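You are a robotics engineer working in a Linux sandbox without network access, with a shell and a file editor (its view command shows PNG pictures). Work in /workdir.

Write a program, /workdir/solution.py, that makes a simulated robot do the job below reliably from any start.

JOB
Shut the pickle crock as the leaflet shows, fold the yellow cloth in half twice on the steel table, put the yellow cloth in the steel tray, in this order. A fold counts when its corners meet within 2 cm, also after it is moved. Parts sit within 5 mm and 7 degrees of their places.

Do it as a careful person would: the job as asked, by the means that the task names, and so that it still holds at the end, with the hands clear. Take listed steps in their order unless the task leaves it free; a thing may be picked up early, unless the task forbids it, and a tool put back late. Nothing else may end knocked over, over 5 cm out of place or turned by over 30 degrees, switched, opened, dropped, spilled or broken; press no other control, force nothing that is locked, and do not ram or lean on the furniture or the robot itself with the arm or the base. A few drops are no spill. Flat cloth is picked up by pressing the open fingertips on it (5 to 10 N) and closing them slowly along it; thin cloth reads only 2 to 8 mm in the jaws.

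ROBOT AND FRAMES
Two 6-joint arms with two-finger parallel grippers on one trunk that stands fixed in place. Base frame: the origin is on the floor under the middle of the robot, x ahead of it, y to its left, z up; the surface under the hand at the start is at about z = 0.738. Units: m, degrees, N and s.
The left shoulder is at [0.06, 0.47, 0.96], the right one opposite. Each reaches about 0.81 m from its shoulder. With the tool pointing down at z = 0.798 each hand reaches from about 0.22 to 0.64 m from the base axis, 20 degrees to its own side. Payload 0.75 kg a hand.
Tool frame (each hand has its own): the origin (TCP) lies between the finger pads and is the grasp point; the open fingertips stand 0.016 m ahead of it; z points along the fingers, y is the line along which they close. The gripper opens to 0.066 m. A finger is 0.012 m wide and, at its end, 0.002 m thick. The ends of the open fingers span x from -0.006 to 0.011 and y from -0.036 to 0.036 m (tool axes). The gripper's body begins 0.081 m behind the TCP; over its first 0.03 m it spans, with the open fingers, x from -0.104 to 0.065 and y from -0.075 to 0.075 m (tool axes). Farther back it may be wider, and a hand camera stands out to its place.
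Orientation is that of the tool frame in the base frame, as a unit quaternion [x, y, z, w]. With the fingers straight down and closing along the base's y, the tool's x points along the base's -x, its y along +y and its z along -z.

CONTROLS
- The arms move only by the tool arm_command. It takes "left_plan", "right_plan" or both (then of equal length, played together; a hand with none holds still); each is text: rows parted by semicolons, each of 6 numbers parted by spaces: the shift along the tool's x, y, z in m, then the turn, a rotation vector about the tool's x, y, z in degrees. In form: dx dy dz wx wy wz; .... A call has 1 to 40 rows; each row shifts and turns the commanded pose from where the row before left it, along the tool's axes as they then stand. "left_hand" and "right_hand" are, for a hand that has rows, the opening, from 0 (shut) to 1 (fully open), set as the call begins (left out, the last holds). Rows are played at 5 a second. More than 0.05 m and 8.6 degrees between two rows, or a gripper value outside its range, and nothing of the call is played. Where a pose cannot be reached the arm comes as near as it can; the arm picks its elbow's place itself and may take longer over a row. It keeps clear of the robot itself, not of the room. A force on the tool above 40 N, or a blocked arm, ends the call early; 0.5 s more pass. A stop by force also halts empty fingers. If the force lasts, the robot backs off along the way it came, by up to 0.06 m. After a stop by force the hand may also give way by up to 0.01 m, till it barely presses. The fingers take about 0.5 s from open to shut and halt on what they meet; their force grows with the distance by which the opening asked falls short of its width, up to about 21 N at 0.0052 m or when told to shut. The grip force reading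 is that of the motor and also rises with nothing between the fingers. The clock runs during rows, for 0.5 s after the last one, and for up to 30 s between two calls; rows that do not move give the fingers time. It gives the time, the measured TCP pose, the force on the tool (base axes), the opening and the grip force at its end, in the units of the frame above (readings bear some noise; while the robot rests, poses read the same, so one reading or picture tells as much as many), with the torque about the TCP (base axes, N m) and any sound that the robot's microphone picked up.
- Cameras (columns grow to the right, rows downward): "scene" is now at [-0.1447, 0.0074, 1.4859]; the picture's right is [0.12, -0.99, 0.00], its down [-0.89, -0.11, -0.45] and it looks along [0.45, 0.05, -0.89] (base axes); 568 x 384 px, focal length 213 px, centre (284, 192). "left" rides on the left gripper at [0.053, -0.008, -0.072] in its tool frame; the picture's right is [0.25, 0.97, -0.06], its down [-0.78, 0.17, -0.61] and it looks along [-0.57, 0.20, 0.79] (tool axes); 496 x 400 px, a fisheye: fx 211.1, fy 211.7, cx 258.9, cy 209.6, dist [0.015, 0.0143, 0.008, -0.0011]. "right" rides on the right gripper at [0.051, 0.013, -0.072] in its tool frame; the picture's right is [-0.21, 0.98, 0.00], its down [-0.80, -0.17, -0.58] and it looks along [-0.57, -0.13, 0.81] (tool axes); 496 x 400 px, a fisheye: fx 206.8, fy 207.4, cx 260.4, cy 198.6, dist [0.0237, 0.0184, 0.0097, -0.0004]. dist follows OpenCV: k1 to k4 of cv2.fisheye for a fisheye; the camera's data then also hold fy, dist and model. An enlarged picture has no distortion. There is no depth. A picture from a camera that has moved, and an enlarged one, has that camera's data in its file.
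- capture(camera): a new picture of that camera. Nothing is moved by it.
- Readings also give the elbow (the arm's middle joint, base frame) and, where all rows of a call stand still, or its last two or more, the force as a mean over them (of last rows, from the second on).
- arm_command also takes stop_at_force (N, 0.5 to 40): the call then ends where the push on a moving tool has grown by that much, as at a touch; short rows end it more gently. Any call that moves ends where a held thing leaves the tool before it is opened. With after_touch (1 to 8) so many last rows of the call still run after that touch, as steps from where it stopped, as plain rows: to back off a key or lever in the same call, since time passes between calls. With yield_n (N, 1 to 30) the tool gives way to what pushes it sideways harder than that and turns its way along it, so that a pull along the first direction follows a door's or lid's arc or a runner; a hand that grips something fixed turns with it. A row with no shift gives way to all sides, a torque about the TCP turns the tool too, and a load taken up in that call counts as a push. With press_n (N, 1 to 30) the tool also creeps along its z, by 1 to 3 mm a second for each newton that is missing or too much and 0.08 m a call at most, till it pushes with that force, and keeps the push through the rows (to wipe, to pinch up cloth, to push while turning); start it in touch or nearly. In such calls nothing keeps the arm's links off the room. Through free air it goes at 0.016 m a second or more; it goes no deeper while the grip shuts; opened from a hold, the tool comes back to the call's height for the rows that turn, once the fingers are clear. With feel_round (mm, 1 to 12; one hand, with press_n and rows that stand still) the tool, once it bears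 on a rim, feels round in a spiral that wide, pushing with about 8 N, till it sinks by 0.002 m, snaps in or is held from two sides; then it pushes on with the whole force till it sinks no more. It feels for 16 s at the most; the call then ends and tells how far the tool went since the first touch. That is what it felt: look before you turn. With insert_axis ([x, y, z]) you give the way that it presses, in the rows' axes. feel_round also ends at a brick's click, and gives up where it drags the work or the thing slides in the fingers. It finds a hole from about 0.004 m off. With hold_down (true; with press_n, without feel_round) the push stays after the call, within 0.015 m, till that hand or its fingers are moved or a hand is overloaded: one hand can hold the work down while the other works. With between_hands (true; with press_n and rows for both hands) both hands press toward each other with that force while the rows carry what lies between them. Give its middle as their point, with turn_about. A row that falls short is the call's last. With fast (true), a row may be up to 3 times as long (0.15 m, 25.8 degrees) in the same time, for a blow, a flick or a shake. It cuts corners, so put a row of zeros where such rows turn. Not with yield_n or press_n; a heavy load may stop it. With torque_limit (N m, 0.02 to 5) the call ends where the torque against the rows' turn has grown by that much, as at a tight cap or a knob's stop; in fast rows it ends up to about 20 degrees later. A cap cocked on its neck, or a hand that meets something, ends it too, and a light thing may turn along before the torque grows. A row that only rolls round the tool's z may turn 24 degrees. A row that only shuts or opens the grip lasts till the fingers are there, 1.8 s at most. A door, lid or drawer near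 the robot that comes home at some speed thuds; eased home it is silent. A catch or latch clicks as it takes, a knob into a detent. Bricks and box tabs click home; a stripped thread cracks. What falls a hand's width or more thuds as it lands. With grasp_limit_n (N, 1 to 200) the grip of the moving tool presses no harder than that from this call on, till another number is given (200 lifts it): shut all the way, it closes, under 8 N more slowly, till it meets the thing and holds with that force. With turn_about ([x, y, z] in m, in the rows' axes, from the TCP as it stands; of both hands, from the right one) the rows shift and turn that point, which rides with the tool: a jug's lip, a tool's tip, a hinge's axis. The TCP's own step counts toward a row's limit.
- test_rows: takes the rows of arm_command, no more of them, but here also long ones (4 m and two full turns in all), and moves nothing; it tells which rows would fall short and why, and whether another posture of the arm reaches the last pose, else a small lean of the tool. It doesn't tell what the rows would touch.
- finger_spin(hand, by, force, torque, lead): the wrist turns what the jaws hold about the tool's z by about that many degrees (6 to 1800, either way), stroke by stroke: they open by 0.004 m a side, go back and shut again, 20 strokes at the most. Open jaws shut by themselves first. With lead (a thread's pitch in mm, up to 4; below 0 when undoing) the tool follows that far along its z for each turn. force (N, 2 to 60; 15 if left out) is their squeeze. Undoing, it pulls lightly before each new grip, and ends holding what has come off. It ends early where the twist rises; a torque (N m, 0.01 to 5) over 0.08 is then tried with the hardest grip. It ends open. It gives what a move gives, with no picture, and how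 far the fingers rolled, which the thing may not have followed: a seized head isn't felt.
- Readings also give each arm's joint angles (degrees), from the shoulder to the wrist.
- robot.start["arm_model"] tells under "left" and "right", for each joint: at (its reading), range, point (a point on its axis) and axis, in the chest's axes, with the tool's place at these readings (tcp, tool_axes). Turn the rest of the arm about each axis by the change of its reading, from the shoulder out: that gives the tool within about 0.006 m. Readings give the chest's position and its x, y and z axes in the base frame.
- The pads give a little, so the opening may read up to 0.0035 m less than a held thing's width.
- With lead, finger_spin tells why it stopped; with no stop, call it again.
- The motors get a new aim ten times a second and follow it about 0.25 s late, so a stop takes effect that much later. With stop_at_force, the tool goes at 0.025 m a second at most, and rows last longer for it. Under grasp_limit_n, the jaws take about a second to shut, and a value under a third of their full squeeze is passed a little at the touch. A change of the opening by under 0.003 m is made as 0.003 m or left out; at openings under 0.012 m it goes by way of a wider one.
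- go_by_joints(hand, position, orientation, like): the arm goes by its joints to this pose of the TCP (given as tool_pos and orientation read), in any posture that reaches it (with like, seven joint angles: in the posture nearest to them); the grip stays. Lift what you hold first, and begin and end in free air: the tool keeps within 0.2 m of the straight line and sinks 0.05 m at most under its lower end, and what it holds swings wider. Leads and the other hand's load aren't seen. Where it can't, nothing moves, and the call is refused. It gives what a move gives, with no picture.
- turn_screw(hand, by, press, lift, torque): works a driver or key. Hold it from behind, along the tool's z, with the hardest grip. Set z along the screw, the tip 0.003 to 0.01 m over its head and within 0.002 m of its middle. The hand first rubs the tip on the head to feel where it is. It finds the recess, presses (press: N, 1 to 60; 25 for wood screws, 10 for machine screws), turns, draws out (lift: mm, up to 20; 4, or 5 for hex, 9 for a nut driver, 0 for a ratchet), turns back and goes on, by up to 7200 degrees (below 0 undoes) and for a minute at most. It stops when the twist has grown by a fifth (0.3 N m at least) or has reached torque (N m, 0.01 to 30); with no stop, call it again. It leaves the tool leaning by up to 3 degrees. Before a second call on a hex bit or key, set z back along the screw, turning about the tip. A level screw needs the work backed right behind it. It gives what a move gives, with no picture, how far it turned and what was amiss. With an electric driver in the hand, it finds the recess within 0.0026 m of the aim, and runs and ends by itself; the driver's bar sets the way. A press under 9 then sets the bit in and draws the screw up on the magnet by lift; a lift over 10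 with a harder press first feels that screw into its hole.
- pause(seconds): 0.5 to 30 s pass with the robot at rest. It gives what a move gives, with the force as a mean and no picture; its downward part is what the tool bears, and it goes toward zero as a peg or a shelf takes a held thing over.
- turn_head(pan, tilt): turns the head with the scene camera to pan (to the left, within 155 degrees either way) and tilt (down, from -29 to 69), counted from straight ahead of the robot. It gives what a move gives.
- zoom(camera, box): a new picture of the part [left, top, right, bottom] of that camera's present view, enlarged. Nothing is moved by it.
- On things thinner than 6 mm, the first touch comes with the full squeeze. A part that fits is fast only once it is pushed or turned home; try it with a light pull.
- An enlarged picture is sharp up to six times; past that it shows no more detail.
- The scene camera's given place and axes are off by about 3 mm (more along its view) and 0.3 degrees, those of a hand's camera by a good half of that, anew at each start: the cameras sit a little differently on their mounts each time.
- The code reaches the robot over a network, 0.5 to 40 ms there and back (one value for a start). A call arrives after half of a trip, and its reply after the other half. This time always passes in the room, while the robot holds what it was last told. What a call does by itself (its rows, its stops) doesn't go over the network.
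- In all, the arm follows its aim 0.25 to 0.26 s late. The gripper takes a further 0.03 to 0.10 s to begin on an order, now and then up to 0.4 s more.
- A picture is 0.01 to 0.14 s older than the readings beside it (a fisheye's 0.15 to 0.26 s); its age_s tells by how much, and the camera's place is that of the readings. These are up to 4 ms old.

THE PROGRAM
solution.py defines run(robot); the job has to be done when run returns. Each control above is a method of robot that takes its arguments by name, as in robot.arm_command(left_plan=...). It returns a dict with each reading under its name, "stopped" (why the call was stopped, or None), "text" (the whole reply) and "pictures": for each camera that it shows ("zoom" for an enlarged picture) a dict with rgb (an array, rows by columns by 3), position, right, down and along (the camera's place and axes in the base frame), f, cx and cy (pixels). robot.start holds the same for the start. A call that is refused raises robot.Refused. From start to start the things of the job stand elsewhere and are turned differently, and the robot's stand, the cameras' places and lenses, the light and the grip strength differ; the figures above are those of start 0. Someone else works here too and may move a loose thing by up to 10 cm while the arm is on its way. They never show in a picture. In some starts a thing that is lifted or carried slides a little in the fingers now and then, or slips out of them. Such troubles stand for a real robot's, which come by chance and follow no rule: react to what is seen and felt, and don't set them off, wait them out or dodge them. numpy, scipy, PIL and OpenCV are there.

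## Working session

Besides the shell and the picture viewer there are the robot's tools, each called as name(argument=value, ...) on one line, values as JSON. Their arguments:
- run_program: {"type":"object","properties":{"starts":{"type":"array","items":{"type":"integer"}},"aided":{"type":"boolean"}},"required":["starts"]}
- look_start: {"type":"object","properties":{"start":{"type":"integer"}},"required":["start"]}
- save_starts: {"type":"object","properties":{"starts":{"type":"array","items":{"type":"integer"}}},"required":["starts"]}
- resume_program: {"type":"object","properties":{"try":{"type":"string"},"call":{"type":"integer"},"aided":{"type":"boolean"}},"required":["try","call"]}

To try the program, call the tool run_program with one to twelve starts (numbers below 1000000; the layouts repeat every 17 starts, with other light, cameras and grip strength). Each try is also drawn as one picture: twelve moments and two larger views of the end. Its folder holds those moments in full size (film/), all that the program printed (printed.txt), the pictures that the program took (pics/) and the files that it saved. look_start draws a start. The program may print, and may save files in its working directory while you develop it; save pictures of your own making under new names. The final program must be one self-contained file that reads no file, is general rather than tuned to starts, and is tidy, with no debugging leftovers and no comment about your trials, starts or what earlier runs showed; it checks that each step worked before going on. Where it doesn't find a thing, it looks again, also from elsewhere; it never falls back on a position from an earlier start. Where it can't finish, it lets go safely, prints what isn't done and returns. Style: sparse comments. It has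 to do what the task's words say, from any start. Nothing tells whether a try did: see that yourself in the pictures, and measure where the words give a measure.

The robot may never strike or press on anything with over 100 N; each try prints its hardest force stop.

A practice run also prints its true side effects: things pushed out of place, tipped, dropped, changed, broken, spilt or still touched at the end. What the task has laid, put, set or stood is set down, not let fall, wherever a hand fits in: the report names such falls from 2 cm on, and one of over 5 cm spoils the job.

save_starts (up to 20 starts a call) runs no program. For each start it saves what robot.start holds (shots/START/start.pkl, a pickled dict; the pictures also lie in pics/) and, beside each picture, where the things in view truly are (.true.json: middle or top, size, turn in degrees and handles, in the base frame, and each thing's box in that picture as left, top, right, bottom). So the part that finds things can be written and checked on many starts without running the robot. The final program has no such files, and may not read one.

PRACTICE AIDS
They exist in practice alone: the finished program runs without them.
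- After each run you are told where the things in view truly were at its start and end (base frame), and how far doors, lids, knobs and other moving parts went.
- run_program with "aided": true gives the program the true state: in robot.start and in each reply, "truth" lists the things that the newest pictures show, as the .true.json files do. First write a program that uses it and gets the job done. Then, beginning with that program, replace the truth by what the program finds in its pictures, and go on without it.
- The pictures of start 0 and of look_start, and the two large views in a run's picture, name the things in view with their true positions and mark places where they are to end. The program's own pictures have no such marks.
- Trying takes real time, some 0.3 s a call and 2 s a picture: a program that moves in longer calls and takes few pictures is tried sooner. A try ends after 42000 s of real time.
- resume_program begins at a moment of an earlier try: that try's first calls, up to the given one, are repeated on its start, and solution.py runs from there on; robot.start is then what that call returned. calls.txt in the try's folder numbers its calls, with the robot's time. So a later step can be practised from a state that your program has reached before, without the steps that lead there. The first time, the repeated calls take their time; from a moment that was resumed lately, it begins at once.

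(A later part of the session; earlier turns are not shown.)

```bash
cd /workdir/dev; cat m_scene.py m_vision.py; cat t34.py; cat x.py
```

```text
# ---------------------------------------------------------------- the table

BOARD = (0.33, 0.21, 0.008)
TRAY = (0.275, 0.21, 0.022)
WORK_AREA = np.array([0.5, 0.0, 0.74])
HEAD_POSES = ((0, 52), (10, 47), (-10, 58))
CALIBRATION_POSES = (((0.35, 0.19, 1.02), -0.6, 0.0), ((0.34, 0.14, 0.93), -0.7, 0.0), ((0.47, 0.17, 0.92), -1.0, 0.4),
                     ((0.53, 0.21, 0.94), -1.6, 0.0), ((0.34, 0.33, 0.95), -0.5, 0.0))


class Bench:
    """The robot at the table. Places are in the frame of the scene camera, to which both hands are calibrated."""

    def __init__(self, robot):
        self.body = Body(robot)
        self.eyes = Eyes(robot, self.body)

    def park(self, arms=None):
        """Takes the hands up and out of the scene camera's view."""
        self.body.move({arm: [(at_height(arm.pos - 0.03 * unit(level(arm.pos - arm.shoulder)), max(arm.pos[2], 0.92)), arm.rot),
                              (np.array([0.32, 0.58 * arm.side, 1.03]), DOWN)] for arm in arms or self.body.arms},
                       speed=0.22, rest=1)

    def survey(self):
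        for pan, tilt in HEAD_POSES:
            try:
                self.park()
                self.eyes.turn_head(pan, tilt)
                wide = self.eyes.zoom(WORK_AREA, 0.68)
                self.learn_colours(wide)
                self.find_board(wide)
                self.calibrate([(*polygon_edge(box_corners(self.board, self.board_yaw, BOARD)), "light"),
                                self.cloth_edge(self.eyes.zoom(self.cloth_rim(wide).mean(0), 0.3))])
                return
            except Setback as setback:
                trouble = setback
        raise trouble

    def learn_colours(self, wide):
        pixels = wide.pixel(grid(WORK_AREA, 0, 0.25, 0.5, 0.01))
        self.bare_warm, self.bare_yellow = (np.percentile(sample(image, pixels), 33) for image in (wide.warm, wide.yellow))

    def coloured(self, view):
        return ndi.maximum_filter((view.warm > self.bare_warm + 0.3).astype(np.float32), 5)

    def find_board(self, wide):
        """The work board's size in the picture gives the table's height."""
        centre, yaw = find_rectangle(wide, WORK_AREA + BOARD[2] * UP, (0.45, 0.7), BOARD, True, self.coloured(wide))
        x, share = fit_edges([self.eyes.zoom(centre - [0.015, 0, 0], 0.29)],
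                             lambda x, view: [(*polygon_edge(box_corners(x[:3], x[3], BOARD)), "light")],
                             [*centre, yaw], [0.02, 0.02, 0.01, 0.1])
        self.board, self.board_yaw, self.table = x[:3], x[3], x[2] - BOARD[2]
        self.near_edge = self.board[0] + self.board[1] * np.tan(self.board_yaw) - BOARD[0] / 2 - 0.037
        if share < 0.4 or abs(self.table - WORK_AREA[2]) > 0.025:
            raise Setback("the work board is not in sight")

    def off_board(self, points):
        """How far these points lie outside the board's outline."""
        across = (points - self.board) @ Rot.from_euler("z", self.board_yaw).as_matrix()
        return (abs(across) - np.divide(BOARD, 2))[..., :2].max(-1)

    def find_tray(self):
        rim = self.table + TRAY[2]
        wide = self.eyes.zoom(WORK_AREA, 0.68)
        centre, yaw = find_rectangle(wide, np.array([0.5, -np.sign(self.board[1]) * 0.3, rim]), (0.4, 0.4), TRAY, False,
                                     self.coloured(wide))
        x, share = fit_edges([self.eyes.zoom(centre, 0.23)],
                             lambda x, view: [(*polygon_edge(box_corners(at_height(x, rim), x[2], TRAY)), "line")],
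                             [*centre[:2], yaw], [0.03, 0.03, 0.1], (6, 4, 4))
        if share < 0.3:
            raise Setback("the steel tray is not in sight")
        return at_height(x, self.table), x[2]

    def cloth_mask(self, view):
        alike = (view.yellow > self.bare_yellow + 0.27) & (view.ruddy < 0.47) & (view.dark < 0.5)
        labels, count = ndi.label(ndi.binary_opening(alike, iterations=2))
        if not count:
            raise Setback("no yellow cloth is in sight")
        core = labels == 1 + np.bincount(labels.ravel(), (0.47 - view.ruddy).ravel())[1:].argmax()
        return ndi.binary_fill_holes(ndi.binary_dilation(core, iterations=3, mask=alike))

    def cloth_rim(self, view, height=0.002):
        contours = cv2.findContours(self.cloth_mask(view).astype(np.uint8), cv2.RETR_EXTERNAL, cv2.CHAIN_APPROX_NONE)[0]
        return view.point(max(contours, key=len)[:, 0], self.table + height)

    def cloth_edge(self, view):
        points = ndi.gaussian_filter1d(self.cloth_rim(view), 1.5, axis=0, mode="wrap")
        tangents = unit(np.roll(points, -3, 0) - np.roll(points, 3, 0))
        hit, _, good = find_edges(view, points, tangents, "yellow", 3)
        return view.point(hit, points[0, 2])[good][::10], tangents[good][::10], "yellow"

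    def calibrate(self, edges):
        """Finds each arm's errors from how its camera sees edges that the scene camera has placed."""
        arms, views = self.body.arms, []
        for pos, yaw, lean in CALIBRATION_POSES:
            self.body.move({arm: [(np.multiply(pos, [1, arm.side, 1]), attitude(yaw * arm.side, lean))] for arm in arms},
                           speed=0.22, rest=2, opening=FULL_OPENING)
            for arm in arms:
                view = self.eyes.capture(arm.name)
                view.arm, view.tool, view.basis = arm, arm.reading[0], arm.error_basis(*arm.reading)
                views.append(view)

        # The unknowns: fourteen for each arm, three for the scene camera's shift.
        mixing = {arm: np.zeros((17, 31)) for arm in arms}
        for k, arm in enumerate(arms):
            mixing[arm][:14, 14 * k:14 * k + 14] = arm.likely_errors()
            mixing[arm][14:, 28:] = 0.007 * np.eye(3)

        def model(x, view):
            view.correct(view.tool, view.basis @ mixing[view.arm] @ x)
            return edges

        def contrast(view, twist):
            view.correct(view.tool, twist)
            total = 0
            for points, tangents, kind in edges:
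                at, normal = edge_normals(view, points, tangents)
                fall = sample(getattr(view, kind), at - 5 * normal) - sample(getattr(view, kind), at + 5 * normal)
                total += np.clip(fall, 0, 0.3)[(sample(view.dark, at + 5 * normal) < 0.5) & view.shows(at)].sum()
            return total

        x = np.zeros(31)
        twists = [np.r_[0, 0, 0, turn] for turn in product(np.radians(np.arange(-6, 6.1, 1.5)), repeat=3)]
        for first, second in zip(views[:2], views[2:4]):
            twist = max(twists, key=lambda t: contrast(first, t) + contrast(second, t))
            x[:28] += np.linalg.pinv(first.basis @ mixing[first.arm][:, :28]) @ twist
        for count, reaches in ((4, (12, 8, 5)), (len(views), (12, 8, 5, 3))):
            x, share = fit_edges(views[:count], model, np.zeros(31), np.ones(31), reaches, start=x)
        dbg('calib', round(share, 2), x[28:] * 7, round(length(x), 1))
        if share < 0.25:
            raise Setback("the cameras do not agree on the table")
        for arm in arms:
            arm.errors = mixing[arm] @ x
            arm.pos, arm.rot = arm.corrected(*arm.reading)


# ---------------------------------------------------------------- pictures

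LEAST_STEP = {"light": 0.04, "line": 0.03, "warm": 0.07, "yellow": 0.1, "stone": 0.15}


class View:
    """A picture, its camera, and the maps in which edges are sought."""

    def __init__(self, picture, distance=0.25):
        self.rgb = picture["rgb"]
        self.given = (np.array(picture["position"], float),
                      Rot.from_matrix(np.transpose([picture[k] for k in ("right", "down", "along")])))
        self.pos, self.axes = self.given[0], self.given[1].as_matrix()
        self.focal = np.array([picture["f"], picture.get("fy", picture["f"])])
        self.centre = np.array([picture["cx"], picture["cy"]]) - 0.5
        self.fisheye = picture.get("dist") if picture.get("model") == "fisheye" else None
        self.size = np.array(self.rgb.shape[1::-1])
        self.scale = picture["f"] / distance
        soft = cv2.GaussianBlur(self.rgb.astype(np.float32), (0, 0), 0.8)
        red, green, blue = np.moveaxis(soft, 2, 0)
        self.dark = (soft.max(2) < 0.27 * np.percentile(soft.max(2), 90)).astype(np.float32)
        self.light = np.log(soft.mean(2) + 15)
        self.warm = 2 * (red - blue) / (red + blue + 30)
        self.yellow = 2 * (np.minimum(red, green) - blue) / (green + blue + 30)
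        self.ruddy = (red - green) / np.maximum(red - blue, 10)

    @cached_property
    def stone(self):
        """About 1 where the picture is speckled, 0 on plain faces, steps and thin lines."""
        def disc(width):
            return cv2.getStructuringElement(cv2.MORPH_ELLIPSE, (2 * round(width * self.scale / 2) + 3,) * 2)

        grain = disc(0.0035)
        speckle = cv2.morphologyEx(self.light, cv2.MORPH_CLOSE, grain) - cv2.morphologyEx(self.light, cv2.MORPH_OPEN, grain)
        speckle = cv2.morphologyEx(cv2.morphologyEx(speckle, cv2.MORPH_CLOSE, grain), cv2.MORPH_OPEN, disc(0.007))
        return cv2.GaussianBlur(np.clip(speckle / 0.25 - 0.4, 0, 1), (0, 0), 1.0)

    def correct(self, about, twist):
        turn = Rot.from_rotvec(twist[3:])
        self.pos, self.axes = about + twist[:3] + turn.apply(self.given[0] - about), (turn * self.given[1]).as_matrix()

    def lens(self, angle):
        return angle * (1 + sum(k * angle ** (2 * i + 2) for i, k in enumerate(self.fisheye)))

    def pixel(self, points):
        q = (np.asarray(points) - self.pos) @ self.axes
        if self.fisheye is None:
            return q[..., :2] / np.maximum(q[..., 2:], 1e-4) * self.focal + self.centre
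        angle = np.arctan2(length(q[..., :2]), q[..., 2])[..., None]
        return unit(q[..., :2]) * self.lens(np.minimum(angle, 1.6)) * self.focal + self.centre

    def ray(self, pixels):
        m = (np.asarray(pixels, float) - self.centre) / self.focal
        return unit(np.concatenate([m, np.ones_like(m[..., :1])], -1)) @ self.axes.T

    def point(self, pixels, z):
        d = self.ray(pixels)
        return self.pos + d * (z - self.pos[2]) / np.minimum(d[..., 2:], -1e-3)

    def shows(self, pixels, margin=3):
        return np.all((pixels > margin) & (pixels < self.size - 1 - margin), axis=-1)


class Eyes:
    """Takes pictures of places given in the base frame."""

    def __init__(self, robot, body):
        self.robot = robot
        self.scene = View(robot.start["pictures"]["scene"])
        self.riding = {}
        for arm in body.arms:
            view = self.riding[arm] = View(robot.start["pictures"][arm.name])
            view.pos, view.axes = arm.rot.inv().apply(view.pos - arm.pos), arm.rot.inv().as_matrix() @ view.axes

    def capture(self, camera):
        return View(self.robot.capture(camera=camera)["pictures"][camera])

    def turn_head(self, pan, tilt):
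        self.robot.turn_head(pan=pan, tilt=tilt)
        self.robot.pause(seconds=0.5)
        self.scene = self.capture("scene")

    def zoom(self, point, half_width, arm=None):
        """An enlarged picture from the scene camera, or from that arm's."""
        camera = self.riding[arm] if arm else self.scene
        point = arm.rot.inv().apply(point - arm.pos) if arm else point
        distance = length(point - camera.pos) if arm else (point - camera.pos) @ camera.axes[:, 2]
        half = np.minimum(camera.focal * half_width / distance * [1, 1 if arm else 0.676], camera.size / 2)
        middle = np.clip(camera.pixel(point), half, camera.size - half)
        reply = self.robot.zoom(camera=arm.name if arm else "scene", box=[int(v) for v in (*middle - half, *middle + half)])
        view = View(reply["pictures"]["zoom"], distance)
        if arm:
            view.correct(arm.reading[0], arm.error_basis(*arm.reading) @ arm.errors)
        return view


def sample(image, pixels):
    return ndi.map_coordinates(image, [pixels[..., 1], pixels[..., 0]], order=1, mode="nearest")


def polygon_edge(corners, count=30):
    """Points and tangents along a polygon that runs counter-clockwise."""
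    sides = np.roll(corners, -1, 0) - corners
    share = np.linspace(0.06, 0.94, count)[None, :, None]
    return (corners[:, None] + share * sides[:, None]).reshape(-1, 3), np.repeat(unit(sides), count, 0)


def round_edge(view, foot, axis, profile, hole=False, count=60):
    """The outline of a turned shape, or of a bore, given as circles of (radius, height)."""
    angle = np.linspace(0, 2 * np.pi, count, endpoint=False)[:, None]
    first = unit(np.cross([0, 1, 0], axis))
    out = np.cos(angle) * first + np.sin(angle) * np.cross(axis, first)
    (radii, heights), eye, sign = np.transpose(profile), view.pos - foot, -1 if hole else 1
    best = (sign * (radii - (out @ eye)[:, None]) / (eye @ axis - heights)).argmax(1)
    return foot + radii[best, None] * out + heights[best, None] * axis, sign * np.cross(axis, out)


def edge_normals(view, points, tangents):
    at = view.pixel(points)
    along = unit(view.pixel(points + 1e-4 * tangents) - at)
    return at, along[..., ::-1] * [-1, 1]


def find_edges(view, points, tangents, kind, reach):
    """For each model point the strongest fall of a map across the edge: pixels, normals, validity."""
    at, normal = edge_normals(view, points, tangents)
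    steps = np.arange(-reach - 1, reach + 2.0)
    line = at[:, None] + steps[None, :, None] * normal[:, None]
    profile = sample(getattr(view, "light" if kind == "line" else kind), line)
    fall = profile[:, :-2] - profile[:, 2:]
    fall = abs(fall) if kind == "line" else fall
    best = fall.argmax(1)
    good = (best > 0) & (best < 2 * reach)
    best = np.clip(best, 1, 2 * reach - 1)
    a, b, c = (fall[np.arange(len(best)), best + k] for k in (-1, 0, 1))
    hit = at + (best - reach + np.clip(0.5 * (a - c) / (a - 2 * b + c - 1e-9), -1, 1))[:, None] * normal
    good &= (b > LEAST_STEP[kind]) & view.shows(hit) & (sample(view.dark, hit + 4 * normal) < 0.5)
    return hit, normal, good


def edge_misses(view, points, found):
    hit, normal, good = found
    return ((view.pixel(points) - hit) * normal).sum(1)[good]


def robust(miss, scale):
    return np.sign(miss) * np.sqrt(np.log1p((miss / scale) ** 2))


def fit_edges(views, model, guess, spread, reaches=(10, 6, 3, 3), start=None):
    """Fits model(x, view) -> [(points, tangents, map)]; returns x and the share of points that agree."""
    guess, spread = np.array(guess, float), np.array(spread, float)
    x = guess if start is None else start
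    for reach in reaches:
        found = [[find_edges(v, *edge, reach) for edge in model(x, v)] for v in views]

        def misses(x):
            return np.concatenate([edge_misses(v, edge[0], f) for v, fs in zip(views, found)
                                   for edge, f in zip(model(x, v), fs)])

        scaled = least_squares(lambda s: np.r_[robust(misses(guess + s * spread), reach / 4), s],
                               (x - guess) / spread, max_nfev=10).x
        x = guess + scaled * spread
    return x, np.sum(abs(misses(x)) < reach / 2) / sum(len(f[2]) for fs in found for f in fs)


def find_rectangle(view, centre, span, size, signed, avoid):
    """The best place and yaw for a level rectangle's outline near `centre`."""
    cell, best = 0.003, (-np.inf, None, None)
    half = np.round(np.array(size[:2]) / cell / 2).astype(int)
    light = ndi.grey_closing(view.light, 9) if signed else view.light
    for yaw in np.radians(np.arange(-45, 45.1, 1.5)):
        points = grid(centre, yaw, *span, cell)
        pixels = view.pixel(points)
        top = sample(light, pixels)
        plain = view.shows(pixels) & (sample(avoid, pixels) < 0.5)
        score = 0
        for axis in (0, 1):
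            slope = np.gradient(top, axis=axis) * plain
            for side in (-1, 1):
                edge = np.clip(-side * slope, -0.03, 0.03) if signed else np.minimum(abs(slope), 0.08)
                edge = ndi.uniform_filter1d(edge, int(1.8 * half[1 - axis]), 1 - axis, mode="constant")
                edge = ndi.shift(edge, -side * half[axis] * np.eye(2)[axis], order=0)
                score = score + np.sqrt(np.maximum(ndi.maximum_filter1d(edge, 3, axis) + 0.3 * edge, 0))
        at = np.unravel_index(score.argmax(), score.shape)
        if score[at] > best[0]:
            best = (score[at], points[at], yaw)
    return best[1:]
def main(x):
    global SWEEP
    c=x.c;SWEEP=[.012,.04][x.sid%2]
    persist(c.fold,4);x.miss('FOLD2',[(3,0),(2,0),(1,0)])
    t=x.r.T['cloth tray']['top'];c.put_in_tray();c.view();x.miss('TRAY',[(3,0),(2,0),(1,0)]);T=x.r.T
    dbg('TRAY at',I(np.subtract(T['yellow cloth']['centre'],T['cloth tray']['top'])),'moved',I(length(np.subtract(t,T['cloth tray']['top']))))

import traceback
class X:
    def __init__(s,robot):
        _G['x']=s;s.sid=_sid(robot);s.var=s.sid//17;s.r=_Rec(robot);s.B=Bench(s.r);s.b=s.B.body;s.B.survey();s.z=s.B.table;s.c=Cloth(s.B)
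        s.off=s.B.board-s.r.T['crock work board']['centre']-[0,0,.004]
    def corners(s): return np.array(s.r.T['yellow cloth']['own_corners'])+s.off
    def look(s):
        s.B.eyes.zoom(np.array(s.r.T['yellow cloth']['centre'])+[0,0,.02],.3);return s.corners()
    def miss(s,tag,pairs):
        C=s.corners();dbg(tag,*[((C[i]-C[j])[:2]*1000).round().astype(int) for i,j in pairs],(C[:,2]*1000-s.z*1000).astype(int),s.r.T['yellow cloth']['lies_open'],'max',I(length(level(C-C[:,None])).max()),I(length(C-C[:,None]).max()))
def spy(tag,*a):
    x=_G['x'];W=np.array([q.width*1000 for q in x.b.arms]);C=x.look()
    if tag=='corners': dbg(tag,*[I(c-C[np.argmin(length(C-c)+3*(C[:,2]-x.z))])[:2] for c in a[0]])
    else: dbg(tag,I(C[0]-[0,0,x.z]),*I(C[[3,2,1]]-level(C[0])-[0,0,x.z]),*a)
def run(robot):
    try: main(X(robot))
    except Exception as e: dbg(" < ".join(f"{f.name}:{f.lineno}" for f in traceback.extract_tb(e.__traceback__)[::-1]),repr(e)[:150])
def I(v): return (np.array(v)*1000).round().astype(int)

def _true(name,near):
    x=_G['x'];c=[t for t in x.r.last.get('truth') or [] if t['name']==name] or [x.r.T[name]]
    return min(c,key=lambda t:length(t['centre']+x.off-near))
def spy_thing(tag,th,share,*a):
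    t=_true(th.shape.name,th.foot);dbg(tag,th.shape.name[-4:],I(th.at(th.shape.height/2)-t['centre']-_G['x'].off),'tilt',np.degrees(th.axis[:2]),t['tilt'],round(share,2),*a)
def spy_grasp(th,e): dbg('grasp',I(e))
def spy_over(h,e):
    x=_G['x'];a=x.b.left;x.B.eyes.capture('left');t=_true(h.shape.name,a.pos);c=_true('pickle crock',a.pos)
    dbg('over',I(e),'true',I(np.subtract(t['centre'],c['centre'])-[0,0,.0495+h.shape.height/2]),t['tilt'])

def spy2(tag,*a):
    x=_G['x'];C=x.look();l,r=x.b.arms;u=unit(level(l.rot.apply([0,1,0])));u*=np.sign(u[0]);A=np.array([u,np.cross(UP,u),UP]).T;T=tips_of(l)
    if tag in('lifted','drawn'): dbg(tag,'sp',I(length(T-tips_of(r))),*I((C[[2,1]]-T)@A),np.array([l.width,r.width])*1000)
    else: o=at_height(C[0],x.z);dbg(tag,round(np.degrees(heading(u))),'T',I((T-o)@A),*I((C[[3,2,1]]-o)@A),*a)
    return length(C[2]-C[1])<.022 and C[2,2]-x.z>.02
```

```bash
cd /workdir/dev; cat m_shapes.py m_crock.py; cat rec.py ids.py; cat t32.py; cat dd
```

```text
# ---------------------------------------------------------------- the crock's parts

@dataclass(frozen=True)
class Shape:
    """A turned thing. Each of its edges is (circles of radius and height, map, is a bore)."""
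    name: str
    radius: float
    height: float
    likeness: float
    edges: tuple
    grip_width: float = 0.0
    grip_height: float = 0.0


DISC = Shape("wooden disc", 0.0385, 0.041, 0.68, ((((0.0385, 0.0055), (0.0385, 0.001)), "warm", False),), 0.0146, 0.03)
RING = Shape("stone ring", 0.024, 0.017, 0.3,
             ((((0.024, 0.0085), (0.024, 0.0155), (0.024, 0.0015), (0.0225, 0.017)), "stone", False),), 0.0464, 0.0145)
LID = Shape("crock lid", 0.048, 0.041, 0.72, ((((0.048, 0.011), (0.048, 0.0065)), "warm", False),), 0.0246, 0.034)
CROCK = Shape("pickle crock", 0.055, 0.099, 0.35, ((((0.047, 0.097), (0.0516, 0.072), (0.054, 0.058)), "warm", False),
                                                   (((0.0402, 0.0955), (0.0402, 0.098)), "warm", True)))
SHUT_CROCK = Shape("shut crock", 0.055, 0.133, 0.3,
                   ((((0.048, 0.103), (0.0516, 0.072), (0.054, 0.056)), "warm", False),))


@dataclass
class Thing:
    shape: Shape
    foot: np.ndarray
    axis: np.ndarray

    def at(self, height):
        return self.foot + height * self.axis

    @property
    def tilt(self):
        return length(self.axis[:2])


def spot(view, shape, centre, span, bare):
    """Places around `centre` where the picture looks like the shape, the likeliest first."""
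    (((radius, height), *_), kind, _), cell = shape.edges[0], 0.002
    points = grid(centre + height * UP, 0, *np.add(span, 0.06), cell)
    pixels = view.pixel(points)
    image = view.stone if kind == "stone" else np.clip((view.warm - bare - 0.15) / 0.2, 0, 1)
    top = sample(image, pixels) * view.shows(pixels)
    out = length(grid(np.zeros(3), 0, 0.07, 0.07, cell)[1:, 1:]) - radius

    def band(low, high):
        kernel = (out > low) & (out < high)
        return cv2.filter2D(top, -1, kernel / kernel.sum())

    core, rim, around = band(-1, -0.01), band(-0.007, -0.001), band(0.003, 0.01)
    score = np.minimum(rim - around, rim - band(-0.018, -0.009) if shape is CROCK else 2 * core - 1 if kind == "warm" else core)
    peaks = (score == ndi.maximum_filter(score, 21)) & (score > shape.likeness)
    return list(points[peaks][np.argsort(-score[peaks])] - height * UP)


def fit_thing(view, guess, spread, reach):
    """Fits the outline; `spread` bounds shift, rise and tilt, `reach` is how far off the edges may be."""
    def placed(x):
        return Thing(guess.shape, x[:3], Rot.from_rotvec([*x[3:], 0]).apply(guess.axis))

    def model(x, _):
        thing = placed(x)
        return [(*round_edge(view, thing.foot, thing.axis, profile, bore), kind) for profile, kind, bore in guess.shape.edges]

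    reaches = [max(round(share * reach * view.scale), 4) for share in (1, 0.5, 0.25, 0.15)]
    x, share = fit_edges([view], model, [*guess.foot, 0, 0], np.repeat(spread, [2, 1, 2]), reaches)
    return placed(x), share


# ---------------------------------------------------------------- shutting the crock

PAD = np.array([0.002, 0.0, 0.008])
UPRIGHT_REACH = 0.56
MOST_LEAN_IN_CROCK = 0.3
FINGER_DEPTH = 0.006
SEATS = ((DISC, -0.045), (RING, -0.039), (RING, -0.022), (LID, -0.007))


class Crock:
    """Puts the parts in as the leaflet shows. `held` is the part in the hand, in the tool's frame."""

    def __init__(self, bench):
        self.bench, self.body, self.eyes = bench, bench.body, bench.eyes
        self.arm = self.body.left if bench.board[1] > 0 else self.body.right
        self.clear_height = bench.board[2] + 0.18
        self.places = {shape: [] for shape in (CROCK, DISC, RING, LID)}
        self.held = self.home = None
        self.seated = []

    def lean_for(self, point):
        return np.arcsin(np.clip((length(level(point - self.arm.shoulder)) - UPRIGHT_REACH) / HAND_LENGTH, 0, 0.53))

    def above(self, point, z):
        pos, rot = at_height(point, z), attitude(self.arm.bearing(point), self.lean_for(point))
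        return self.arm.within_reach(pos, rot), rot

    def travel(self, pos, rot, **options):
        """Goes over everything on the table to a pose."""
        arm = self.arm
        path = [(arm.within_reach(at_height(p, max(p[2], self.clear_height)), r), r) for p, r in ((arm.pos, arm.rot), (pos, rot))]
        self.body.move({arm: path + [(pos, rot)]}, 0.12 if self.held else 0.2, rest=2, **options)

    def views(self):
        self.bench.park([self.arm])
        yield self.eyes.zoom(self.bench.board + [0.03, 0, 0], 0.3)
        for ahead in (0.25, 0.05, -0.12):
            point = self.bench.board + [ahead, 0, 0]
            self.travel(*self.above(point, self.clear_height + 0.05))
            yield self.eyes.zoom(point, 0.24, self.arm)

    def find(self, wanted):
        """Notes where all things lie, from one viewpoint after another until the wanted one shows."""
        for view in self.views():
            for shape in self.places:
                found = spot(view, shape, self.bench.board + [0.05, 0, 0], (0.3, 0.22), self.bench.bare_warm)
                for crock in self.places[CROCK] if shape is not CROCK else ():
                    mouth = crock + CROCK.height * UP
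                    found = [p for p in found if length(view.point(view.pixel(p + 0.008 * UP), mouth[2]) - mouth) > 0.046]
                if found or shape is not CROCK or shape is wanted:
                    self.places[shape] = found[:2 if shape is RING else 1]
            dbg('find', {k.name[-4:]: [I(p[:2]) for p in v] for k, v in self.places.items()})
            if self.places[wanted] and self.places[CROCK]:
                return min(self.places[wanted], key=lambda p: length(p - self.arm.shoulder))
        raise Setback(f"the {wanted.name} is not in sight")

    def measure(self, shape, place):
        """Fits the thing near `place` in the hand camera's picture."""
        view = self.eyes.zoom(place + shape.edges[0][0][0][1] * UP, shape.radius + 0.045, self.arm)
        found = spot(view, shape, place, (0.02, 0.02), self.bench.bare_warm)
        if found:
            guess = Thing(shape, min(found, key=lambda p: length(p - place)), UP)
            astride = -0.004 < self.bench.off_board(guess.foot) < shape.radius + 0.002
            thing, share = fit_thing(view, guess, (0.01, 0.003, 0.08 if astride else 0.003), 0.005)
            spy_thing('measure', thing, share)
            if share > 0.3:
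                return thing
        raise Setback(f"the {shape.name} is not where it was")

    def gaps(self, pos, rot, skip=None):
        """The room between a hand at this pose and the table, the board and each thing but the one at `skip`."""
        if not (self.arm.reaches(pos, rot) and self.arm.reaches(pos + 0.05 * UP, rot)):
            return np.zeros(1)
        points, bench = pos + rot.apply(HAND_POINTS), self.bench
        gaps = [points[:, 2] - bench.table + 0.006, np.maximum(bench.off_board(points), points[:, 2] - bench.board[2] + 0.008)]
        gaps += [np.maximum(length(level(points - place)) - shape.radius, points[:, 2] - place[2] - shape.height)
                 for shape, places in self.places.items() for place in places
                 if skip is None or length(level(place - skip)) > 0.04]
        return np.min(gaps, axis=1)

    def plan_grasp(self, thing):
        """The pose that reaches the part with most room, and leans least from what the crock will need."""
        need, best = self.lean_for(self.places[CROCK][0]), (np.inf, None)
        for turn, lean in product(np.radians(np.arange(-135, 136, 15)), need + np.radians(np.arange(-20, 50, 4))):
            rot = swing(UP, thing.axis) * attitude(self.arm.bearing(thing.foot) + turn, lean)
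            pos = thing.at(thing.shape.grip_height + 0.002 * abs(lean)) - rot.apply(PAD)
            gaps = self.gaps(pos, rot, thing.foot)
            cost = 0.1 * abs(turn) + abs(lean - need) + 0.3 * (lean < need - 0.01) + 60 * np.maximum(0.018 - gaps, 0)[2:].sum()
            if gaps.min() > 0.005 and cost < best[0]:
                best = cost, (pos, rot), np.degrees([turn, lean]), I(gaps)
        dbg('plan', *best[2:])
        return best[1]

    def pick(self, shape, place):
        arm = self.arm
        self.travel(*self.above(place, self.clear_height - 0.04), opening=FULL_OPENING)
        thing = self.measure(shape, place)
        grasp = self.plan_grasp(thing)
        if not grasp:
            self.make_way(thing)
            raise Setback(f"the hand cannot get at the {shape.name}")
        pos, rot = grasp
        self.travel(pos + 0.045 * UP, rot)
        first, thing = thing, self.measure(shape, thing.foot)
        if length(level(thing.foot - first.foot)) > 0.012:
            raise Setback(f"the {shape.name} has moved")
        pos = pos + thing.foot - first.foot
        self.body.settle({arm: (pos + 0.004 * UP, rot)})
        self.body.shift({arm: min(pos[2] - arm.pos[2], 0) * UP}, rest=1)
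        spy_grasp(thing, arm.pos - pos)
        self.body.grip([arm], shape.grip_width + 0.008, 2)
        self.body.grip([arm], 0, 4)
        self.check_grip(shape)
        self.hold(Thing(shape, thing.foot, first.axis))
        self.body.move({arm: [(pos + 0.05 * UP, rot)]}, 0.06)

    def hold(self, thing):
        back = self.arm.rot.inv()
        self.held = Thing(thing.shape, back.apply(thing.foot - self.arm.pos), back.apply(thing.axis))

    def check_grip(self, shape):
        if abs(self.arm.width - shape.grip_width) > 0.004:
            raise Setback(f"the {shape.name} is not well in the fingers")

    def measure_held(self):
        arm, held = self.arm, self.held
        self.check_grip(held.shape)
        guess = Thing(held.shape, arm.pos + arm.rot.apply(held.foot), arm.rot.apply(held.axis))
        thing, share = fit_thing(self.eyes.zoom(guess.at(0.008), held.shape.radius + 0.016, arm), guess, (0.004, 0.004, 0.05), 0.008)
        spy_thing('held', thing, share, I(thing.foot - guess.foot), round(arm.width * 1000, 1))
        if share < 0.3:
            raise Setback(f"the {held.shape.name} has shifted in the fingers")
        self.hold(thing)

    def standing(self, foot, turn=0.0):
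        """The pose at which the held part stands upright on `foot`, or as nearly as the hand can lean."""
        rot = attitude(self.arm.bearing(foot) + turn)
        lean = swing(rot.apply(self.held.axis), UP).as_rotvec()
        rot = Rot.from_rotvec(unit(lean) * min(length(lean), 0.7)) * rot
        return foot - rot.apply(self.held.foot), rot

    def lower(self, foot, least, most, turn=0.0):
        """Takes the held part down from `foot` until something bears it; tells whether it got `least` far."""
        arm, (pos, rot) = self.arm, self.standing(foot, turn)
        self.body.settle({arm: (pos, rot)}, 0.0012, 6)
        spy_over(self.held, arm.pos - pos)
        free = arm.force
        for _ in range(int(most / 0.003) + 6):
            depth, felt = pos[2] - arm.pos[2], arm.force - free
            if felt[2] > (3 if depth > least else 9) or depth > most:
                break
            step = np.clip(level(felt) / 4000, -0.001, 0.001) - 0.0025 * UP if felt[2] > 1 else -0.004 * UP
            self.body.shift({arm: step}, 0.02, rest=2)
        dbg('lower', I(arm.pos - pos), I(least), arm.force - free)
        return pos[2] - arm.pos[2] > least

    def release(self, opening=FULL_OPENING):
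        arm, self.held = self.arm, None
        self.body.grip([arm], opening, 4)
        out = 0.005 * direction(arm.bearing(arm.pos))
        self.body.move({arm: [(arm.pos + out + up * UP, arm.rot) for up in (0.02, 0.07)]}, 0.06)

    def put_aside(self):
        """Stands the held part on the freest spot of the board."""
        radius = self.held.shape.radius
        spots = grid(self.bench.board, self.bench.board_yaw, 0.155 - radius, 0.1 - radius, 0.015).reshape(-1, 3)
        room = [length(level(spots - place)) - shape.radius - 0.04 * (shape is CROCK)
                for shape, places in self.places.items() for place in places]
        room.append(0.2 - abs(length(level(spots - self.arm.shoulder)) - 0.42))
        for foot, turn in product(spots[np.argsort(-np.min(room, axis=0))], (0, -0.7, 0.7, -1.4, 1.4)):
            if self.gaps(*self.standing(foot, turn)).min() > 0.007:
                self.travel(*self.standing(foot + 0.04 * UP, turn))
                self.lower(foot + 0.008 * UP, 0.0, 0.02, turn)
                self.release(0.06)
                return foot
        raise Setback("there is no free spot on the board")

    def make_way(self, thing):
        """Draws the crock nearer by its rim, if it bars the way to the thing."""
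        arm, place = self.arm, self.places[CROCK][0]
        for way in np.outer((-0.03, -0.05, -0.07), direction(self.bench.board_yaw)):
            self.places[CROCK] = [place + way]
            if self.plan_grasp(thing):
                break
        else:
            return
        self.travel(*self.above(place, self.clear_height))
        rot = attitude(arm.bearing(place), self.lean_for(place))
        crock = self.measure(CROCK, place)
        self.home = crock.foot if self.home is None else self.home
        rim = crock.at(CROCK.height - 0.008) + rot.apply([0, -0.044 * arm.side, 0])
        self.travel(rim + 0.045 * UP, rot, opening=0.026)
        self.body.settle({arm: (rim, rot)})
        self.body.grip([arm], 0, 4)
        if arm.width > 0.004:
            self.body.move({arm: [(rim + step, rot) for step in (0.045 * UP, way + 0.045 * UP, way + 0.012 * UP)]}, 0.03, rest=2)
        self.release(0.026)

    def see_shut(self, place):
        """Where the crock stands, provided that its mouth shows the lid's colour all over."""
        for view in self.views():
            for guess in (place, *spot(view, SHUT_CROCK, place, (0.06, 0.06), self.bench.bare_warm)):
                crock, share = fit_thing(view, Thing(SHUT_CROCK, guess, UP), (0.02, 0.0002, 0.001), 0.03)
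                mouth = view.pixel(grid(crock.at(CROCK.height), 0, 0.03, 0.03, 0.003))
                dbg('shut', I(crock.foot - place), share, np.mean(sample(view.warm, mouth) > self.bench.bare_warm + 0.3))
                if share > 0.6 and np.mean(sample(view.warm, mouth) > self.bench.bare_warm + 0.3) > 0.85:
                    return crock.foot
        raise Setback("the lid is not seen on the crock")

    def push_home(self, place):
        """Slides the crock back to where it stood with both fingertips, low on its side."""
        way = level(self.home - place)
        rot, tips = attitude(heading(way), 0.55), place + 0.028 * UP - 0.052 * unit(way)
        self.travel(tips - 0.03 * unit(way), rot, opening=0.05)
        self.body.move({self.arm: [(tips + way, rot), (tips - 0.02 * unit(way), rot)]}, 0.03)
        return self.see_shut(self.home)

    def sight_crock(self):
        """Holds the part beside the crock's rim, where the hand camera sees both."""
        place = self.places[CROCK][0]
< truncated lines 294-295 >
...* self.arm.side / length(level(out))).apply(out)
        self.travel(*self.standing(beside + (CROCK.height + 0.03) * UP))
        self.measure_held()
        crock = self.measure(CROCK, place)
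        self.places[CROCK] = [crock.foot]
        return crock

    def insert(self):
        """Lowers the held part into the crock; tells whether it got to the depth where it belongs."""
        shape, rim = self.held.shape, self.sight_crock().at(CROCK.height)
        seat = SEATS[len(self.seated)][1]
        if shape is RING:
            entry, most = level(self.seated[0]) / 2, FINGER_DEPTH + self.held.foot[2]
            least = min(-seat, most) - 0.005
        else:
            entry, most = 0.005 * UP, 0.015 - seat
            least = (0.0035 if shape is LID else 0.0) - seat
        if not self.lower(rim + entry, least, most):
            return False
        self.check_grip(shape)
        self.seated.append(self.arm.pos + self.arm.rot.apply(self.held.foot) - rim)
        self.release(0.053)
        return True

    def empty_hand(self):
        if self.held and self.arm.width > 0.004:
            self.find(CROCK)
            self.put_aside()
        elif self.arm.width < 0.05:
            self.release()

    def put_in(self, count):
        """Puts in the next part, unless that many are in."""
        self.empty_hand()
        if len(self.seated) >= count:
            return
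        shape = SEATS[count - 1][0]
        self.pick(shape, self.find(shape))
        if self.held.tilt > MOST_LEAN_IN_CROCK or not self.arm.reaches(*self.standing(self.places[CROCK][0] + 0.13 * UP)):
            self.find(CROCK)
            self.pick(shape, self.put_aside())
        if not any(self.insert() for _ in range(2)):
            raise Setback(f"the {shape.name} does not go in")

    def shut(self):
        for count in range(1, len(SEATS) + 1):
            persist(lambda: self.put_in(count), 7)
        place = self.see_shut(self.places[CROCK][0])
        for _ in range(3):
            if self.home is not None and length(level(place - self.home)) > 0.036:
                place = self.push_home(place)

np.set_printoptions(precision=1,suppress=True,linewidth=220)
class _Rec:
    def __init__(s, robot):
        s._r = robot; s.start = robot.start; s.Refused = robot.Refused; s.n = 0; s.T = {}; _G['r'] = s
        s.f = open('log.pkl', 'wb'); s._dump('start', {}, robot.start)
    def _dump(s, name, kw, r):
        import pickle
        q = dict(r); q['pictures'] = {c: {k: v for k, v in p.items() if k != 'rgb'} for c, p in r.get('pictures', {}).items()}
        pickle.dump((s.n, name, kw, q), s.f); s.f.flush(); s.last = r
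        for t in r.get('truth') or []: s.T[t['name']] = t
    def __getattr__(s, name):
        def call(**kw):
            r = getattr(s._r, name)(**kw)
            s.n += 1; s._dump(name, kw, r)
            if r.get('stopped') or 'out of reach' in r.get('text', ''): dbg('STOP', r.get('stopped') or [l for l in r['text'].split('\n') if 'reach' in l])
            return r
        return call
_G = {}
_DBG = open('dbg.txt', 'w')
def dbg(*a):
    print(_G['r'].n, *a, file=_DBG, flush=True)

_IDS={(212.6, 211.1): 0, (218.8, 213.1): 1, (237.4, 204.5): 2, (285.2, 228.5): 3, (249.6, 200.6): 4, (219.1, 212.1): 5, (224.1, 206.2): 6, (217.5, 202.3): 7, (244.3, 221.4): 8, (272.9, 214.4): 9, (219.2, 219.7): 10, (247.1, 206.8): 11, (278.4, 215.3): 12, (256.5, 208.7): 13, (217.7, 211.1): 14, (244.4, 220.4): 15, (248.3, 233.8): 16, (264.7, 213.2): 17, (227.0, 223.7): 18, (229.2, 205.6): 19, (252.0, 224.1): 20, (264.2, 217.3): 21, (227.9, 215.3): 22, (245.1, 217.8): 23, (241.7, 221.4): 24, (274.9, 210.4): 25, (270.2, 208.3): 26, (271.3, 199.4): 27, (233.3, 207.8): 28, (283.9, 198.3): 29, (260.9, 216.6): 30, (252.9, 208.0): 31, (253.6, 218.1): 32, (269.5, 205.1): 33, (258.5, 222.8): 34, (239.4, 196.8): 35, (254.1, 204.1): 36, (258.8, 214.3): 37, (278.2, 209.7): 38, (227.6, 211.6): 39, (257.2, 230.1): 40, (251.5, 202.4): 41, (253.8, 212.3): 42, (245.5, 211.4): 43, (223.5, 227.3): 44, (229.5, 202.7): 45, (286.0, 214.7): 46, (231.6, 202.1): 47, (276.2, 221.0): 48, (274.8, 203.5): 49, (281.8, 215.5): 50, (215.9, 218.7): 51, (263.3, 196.7): 52, (215.1, 212.0): 53, (248.8, 208.9): 54, (285.0, 220.9): 55, (292.4, 209.7): 56, (286.3, 210.0): 57, (225.2, 212.4): 58, (284.0, 213.8): 59, (275.8, 207.9): 60, (271.1, 210.9): 61, (227.8, 217.7): 62, (236.7, 205.9): 63, (291.7, 206.3): 64, (262.4, 214.6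): 65, (221.5, 224.6): 66, (246.9, 194.7): 67, (224.2, 217.0): 68, (240.5, 215.7): 69, (277.2, 224.4): 70, (219.6, 208.2): 71, (216.4, 203.4): 72, (288.1, 209.2): 73, (222.2, 214.9): 74, (230.0, 193.6): 75, (274.0, 215.9): 76}
def _sid(robot):
    p=robot.start["pictures"]; return _IDS.get((p["scene"]["f"],p["left"]["f"]),0)
def main(x):
    k=Crock(x.B);k.shut();x.B.park()
r=$(printf %03d $1); shift; for s in "$@"; do echo "== $s"; cat /workdir/runs/${r}_*start$s/dbg.txt | sed 's/np.float64//g' | grep -v "${EX:-calib}"; done
```

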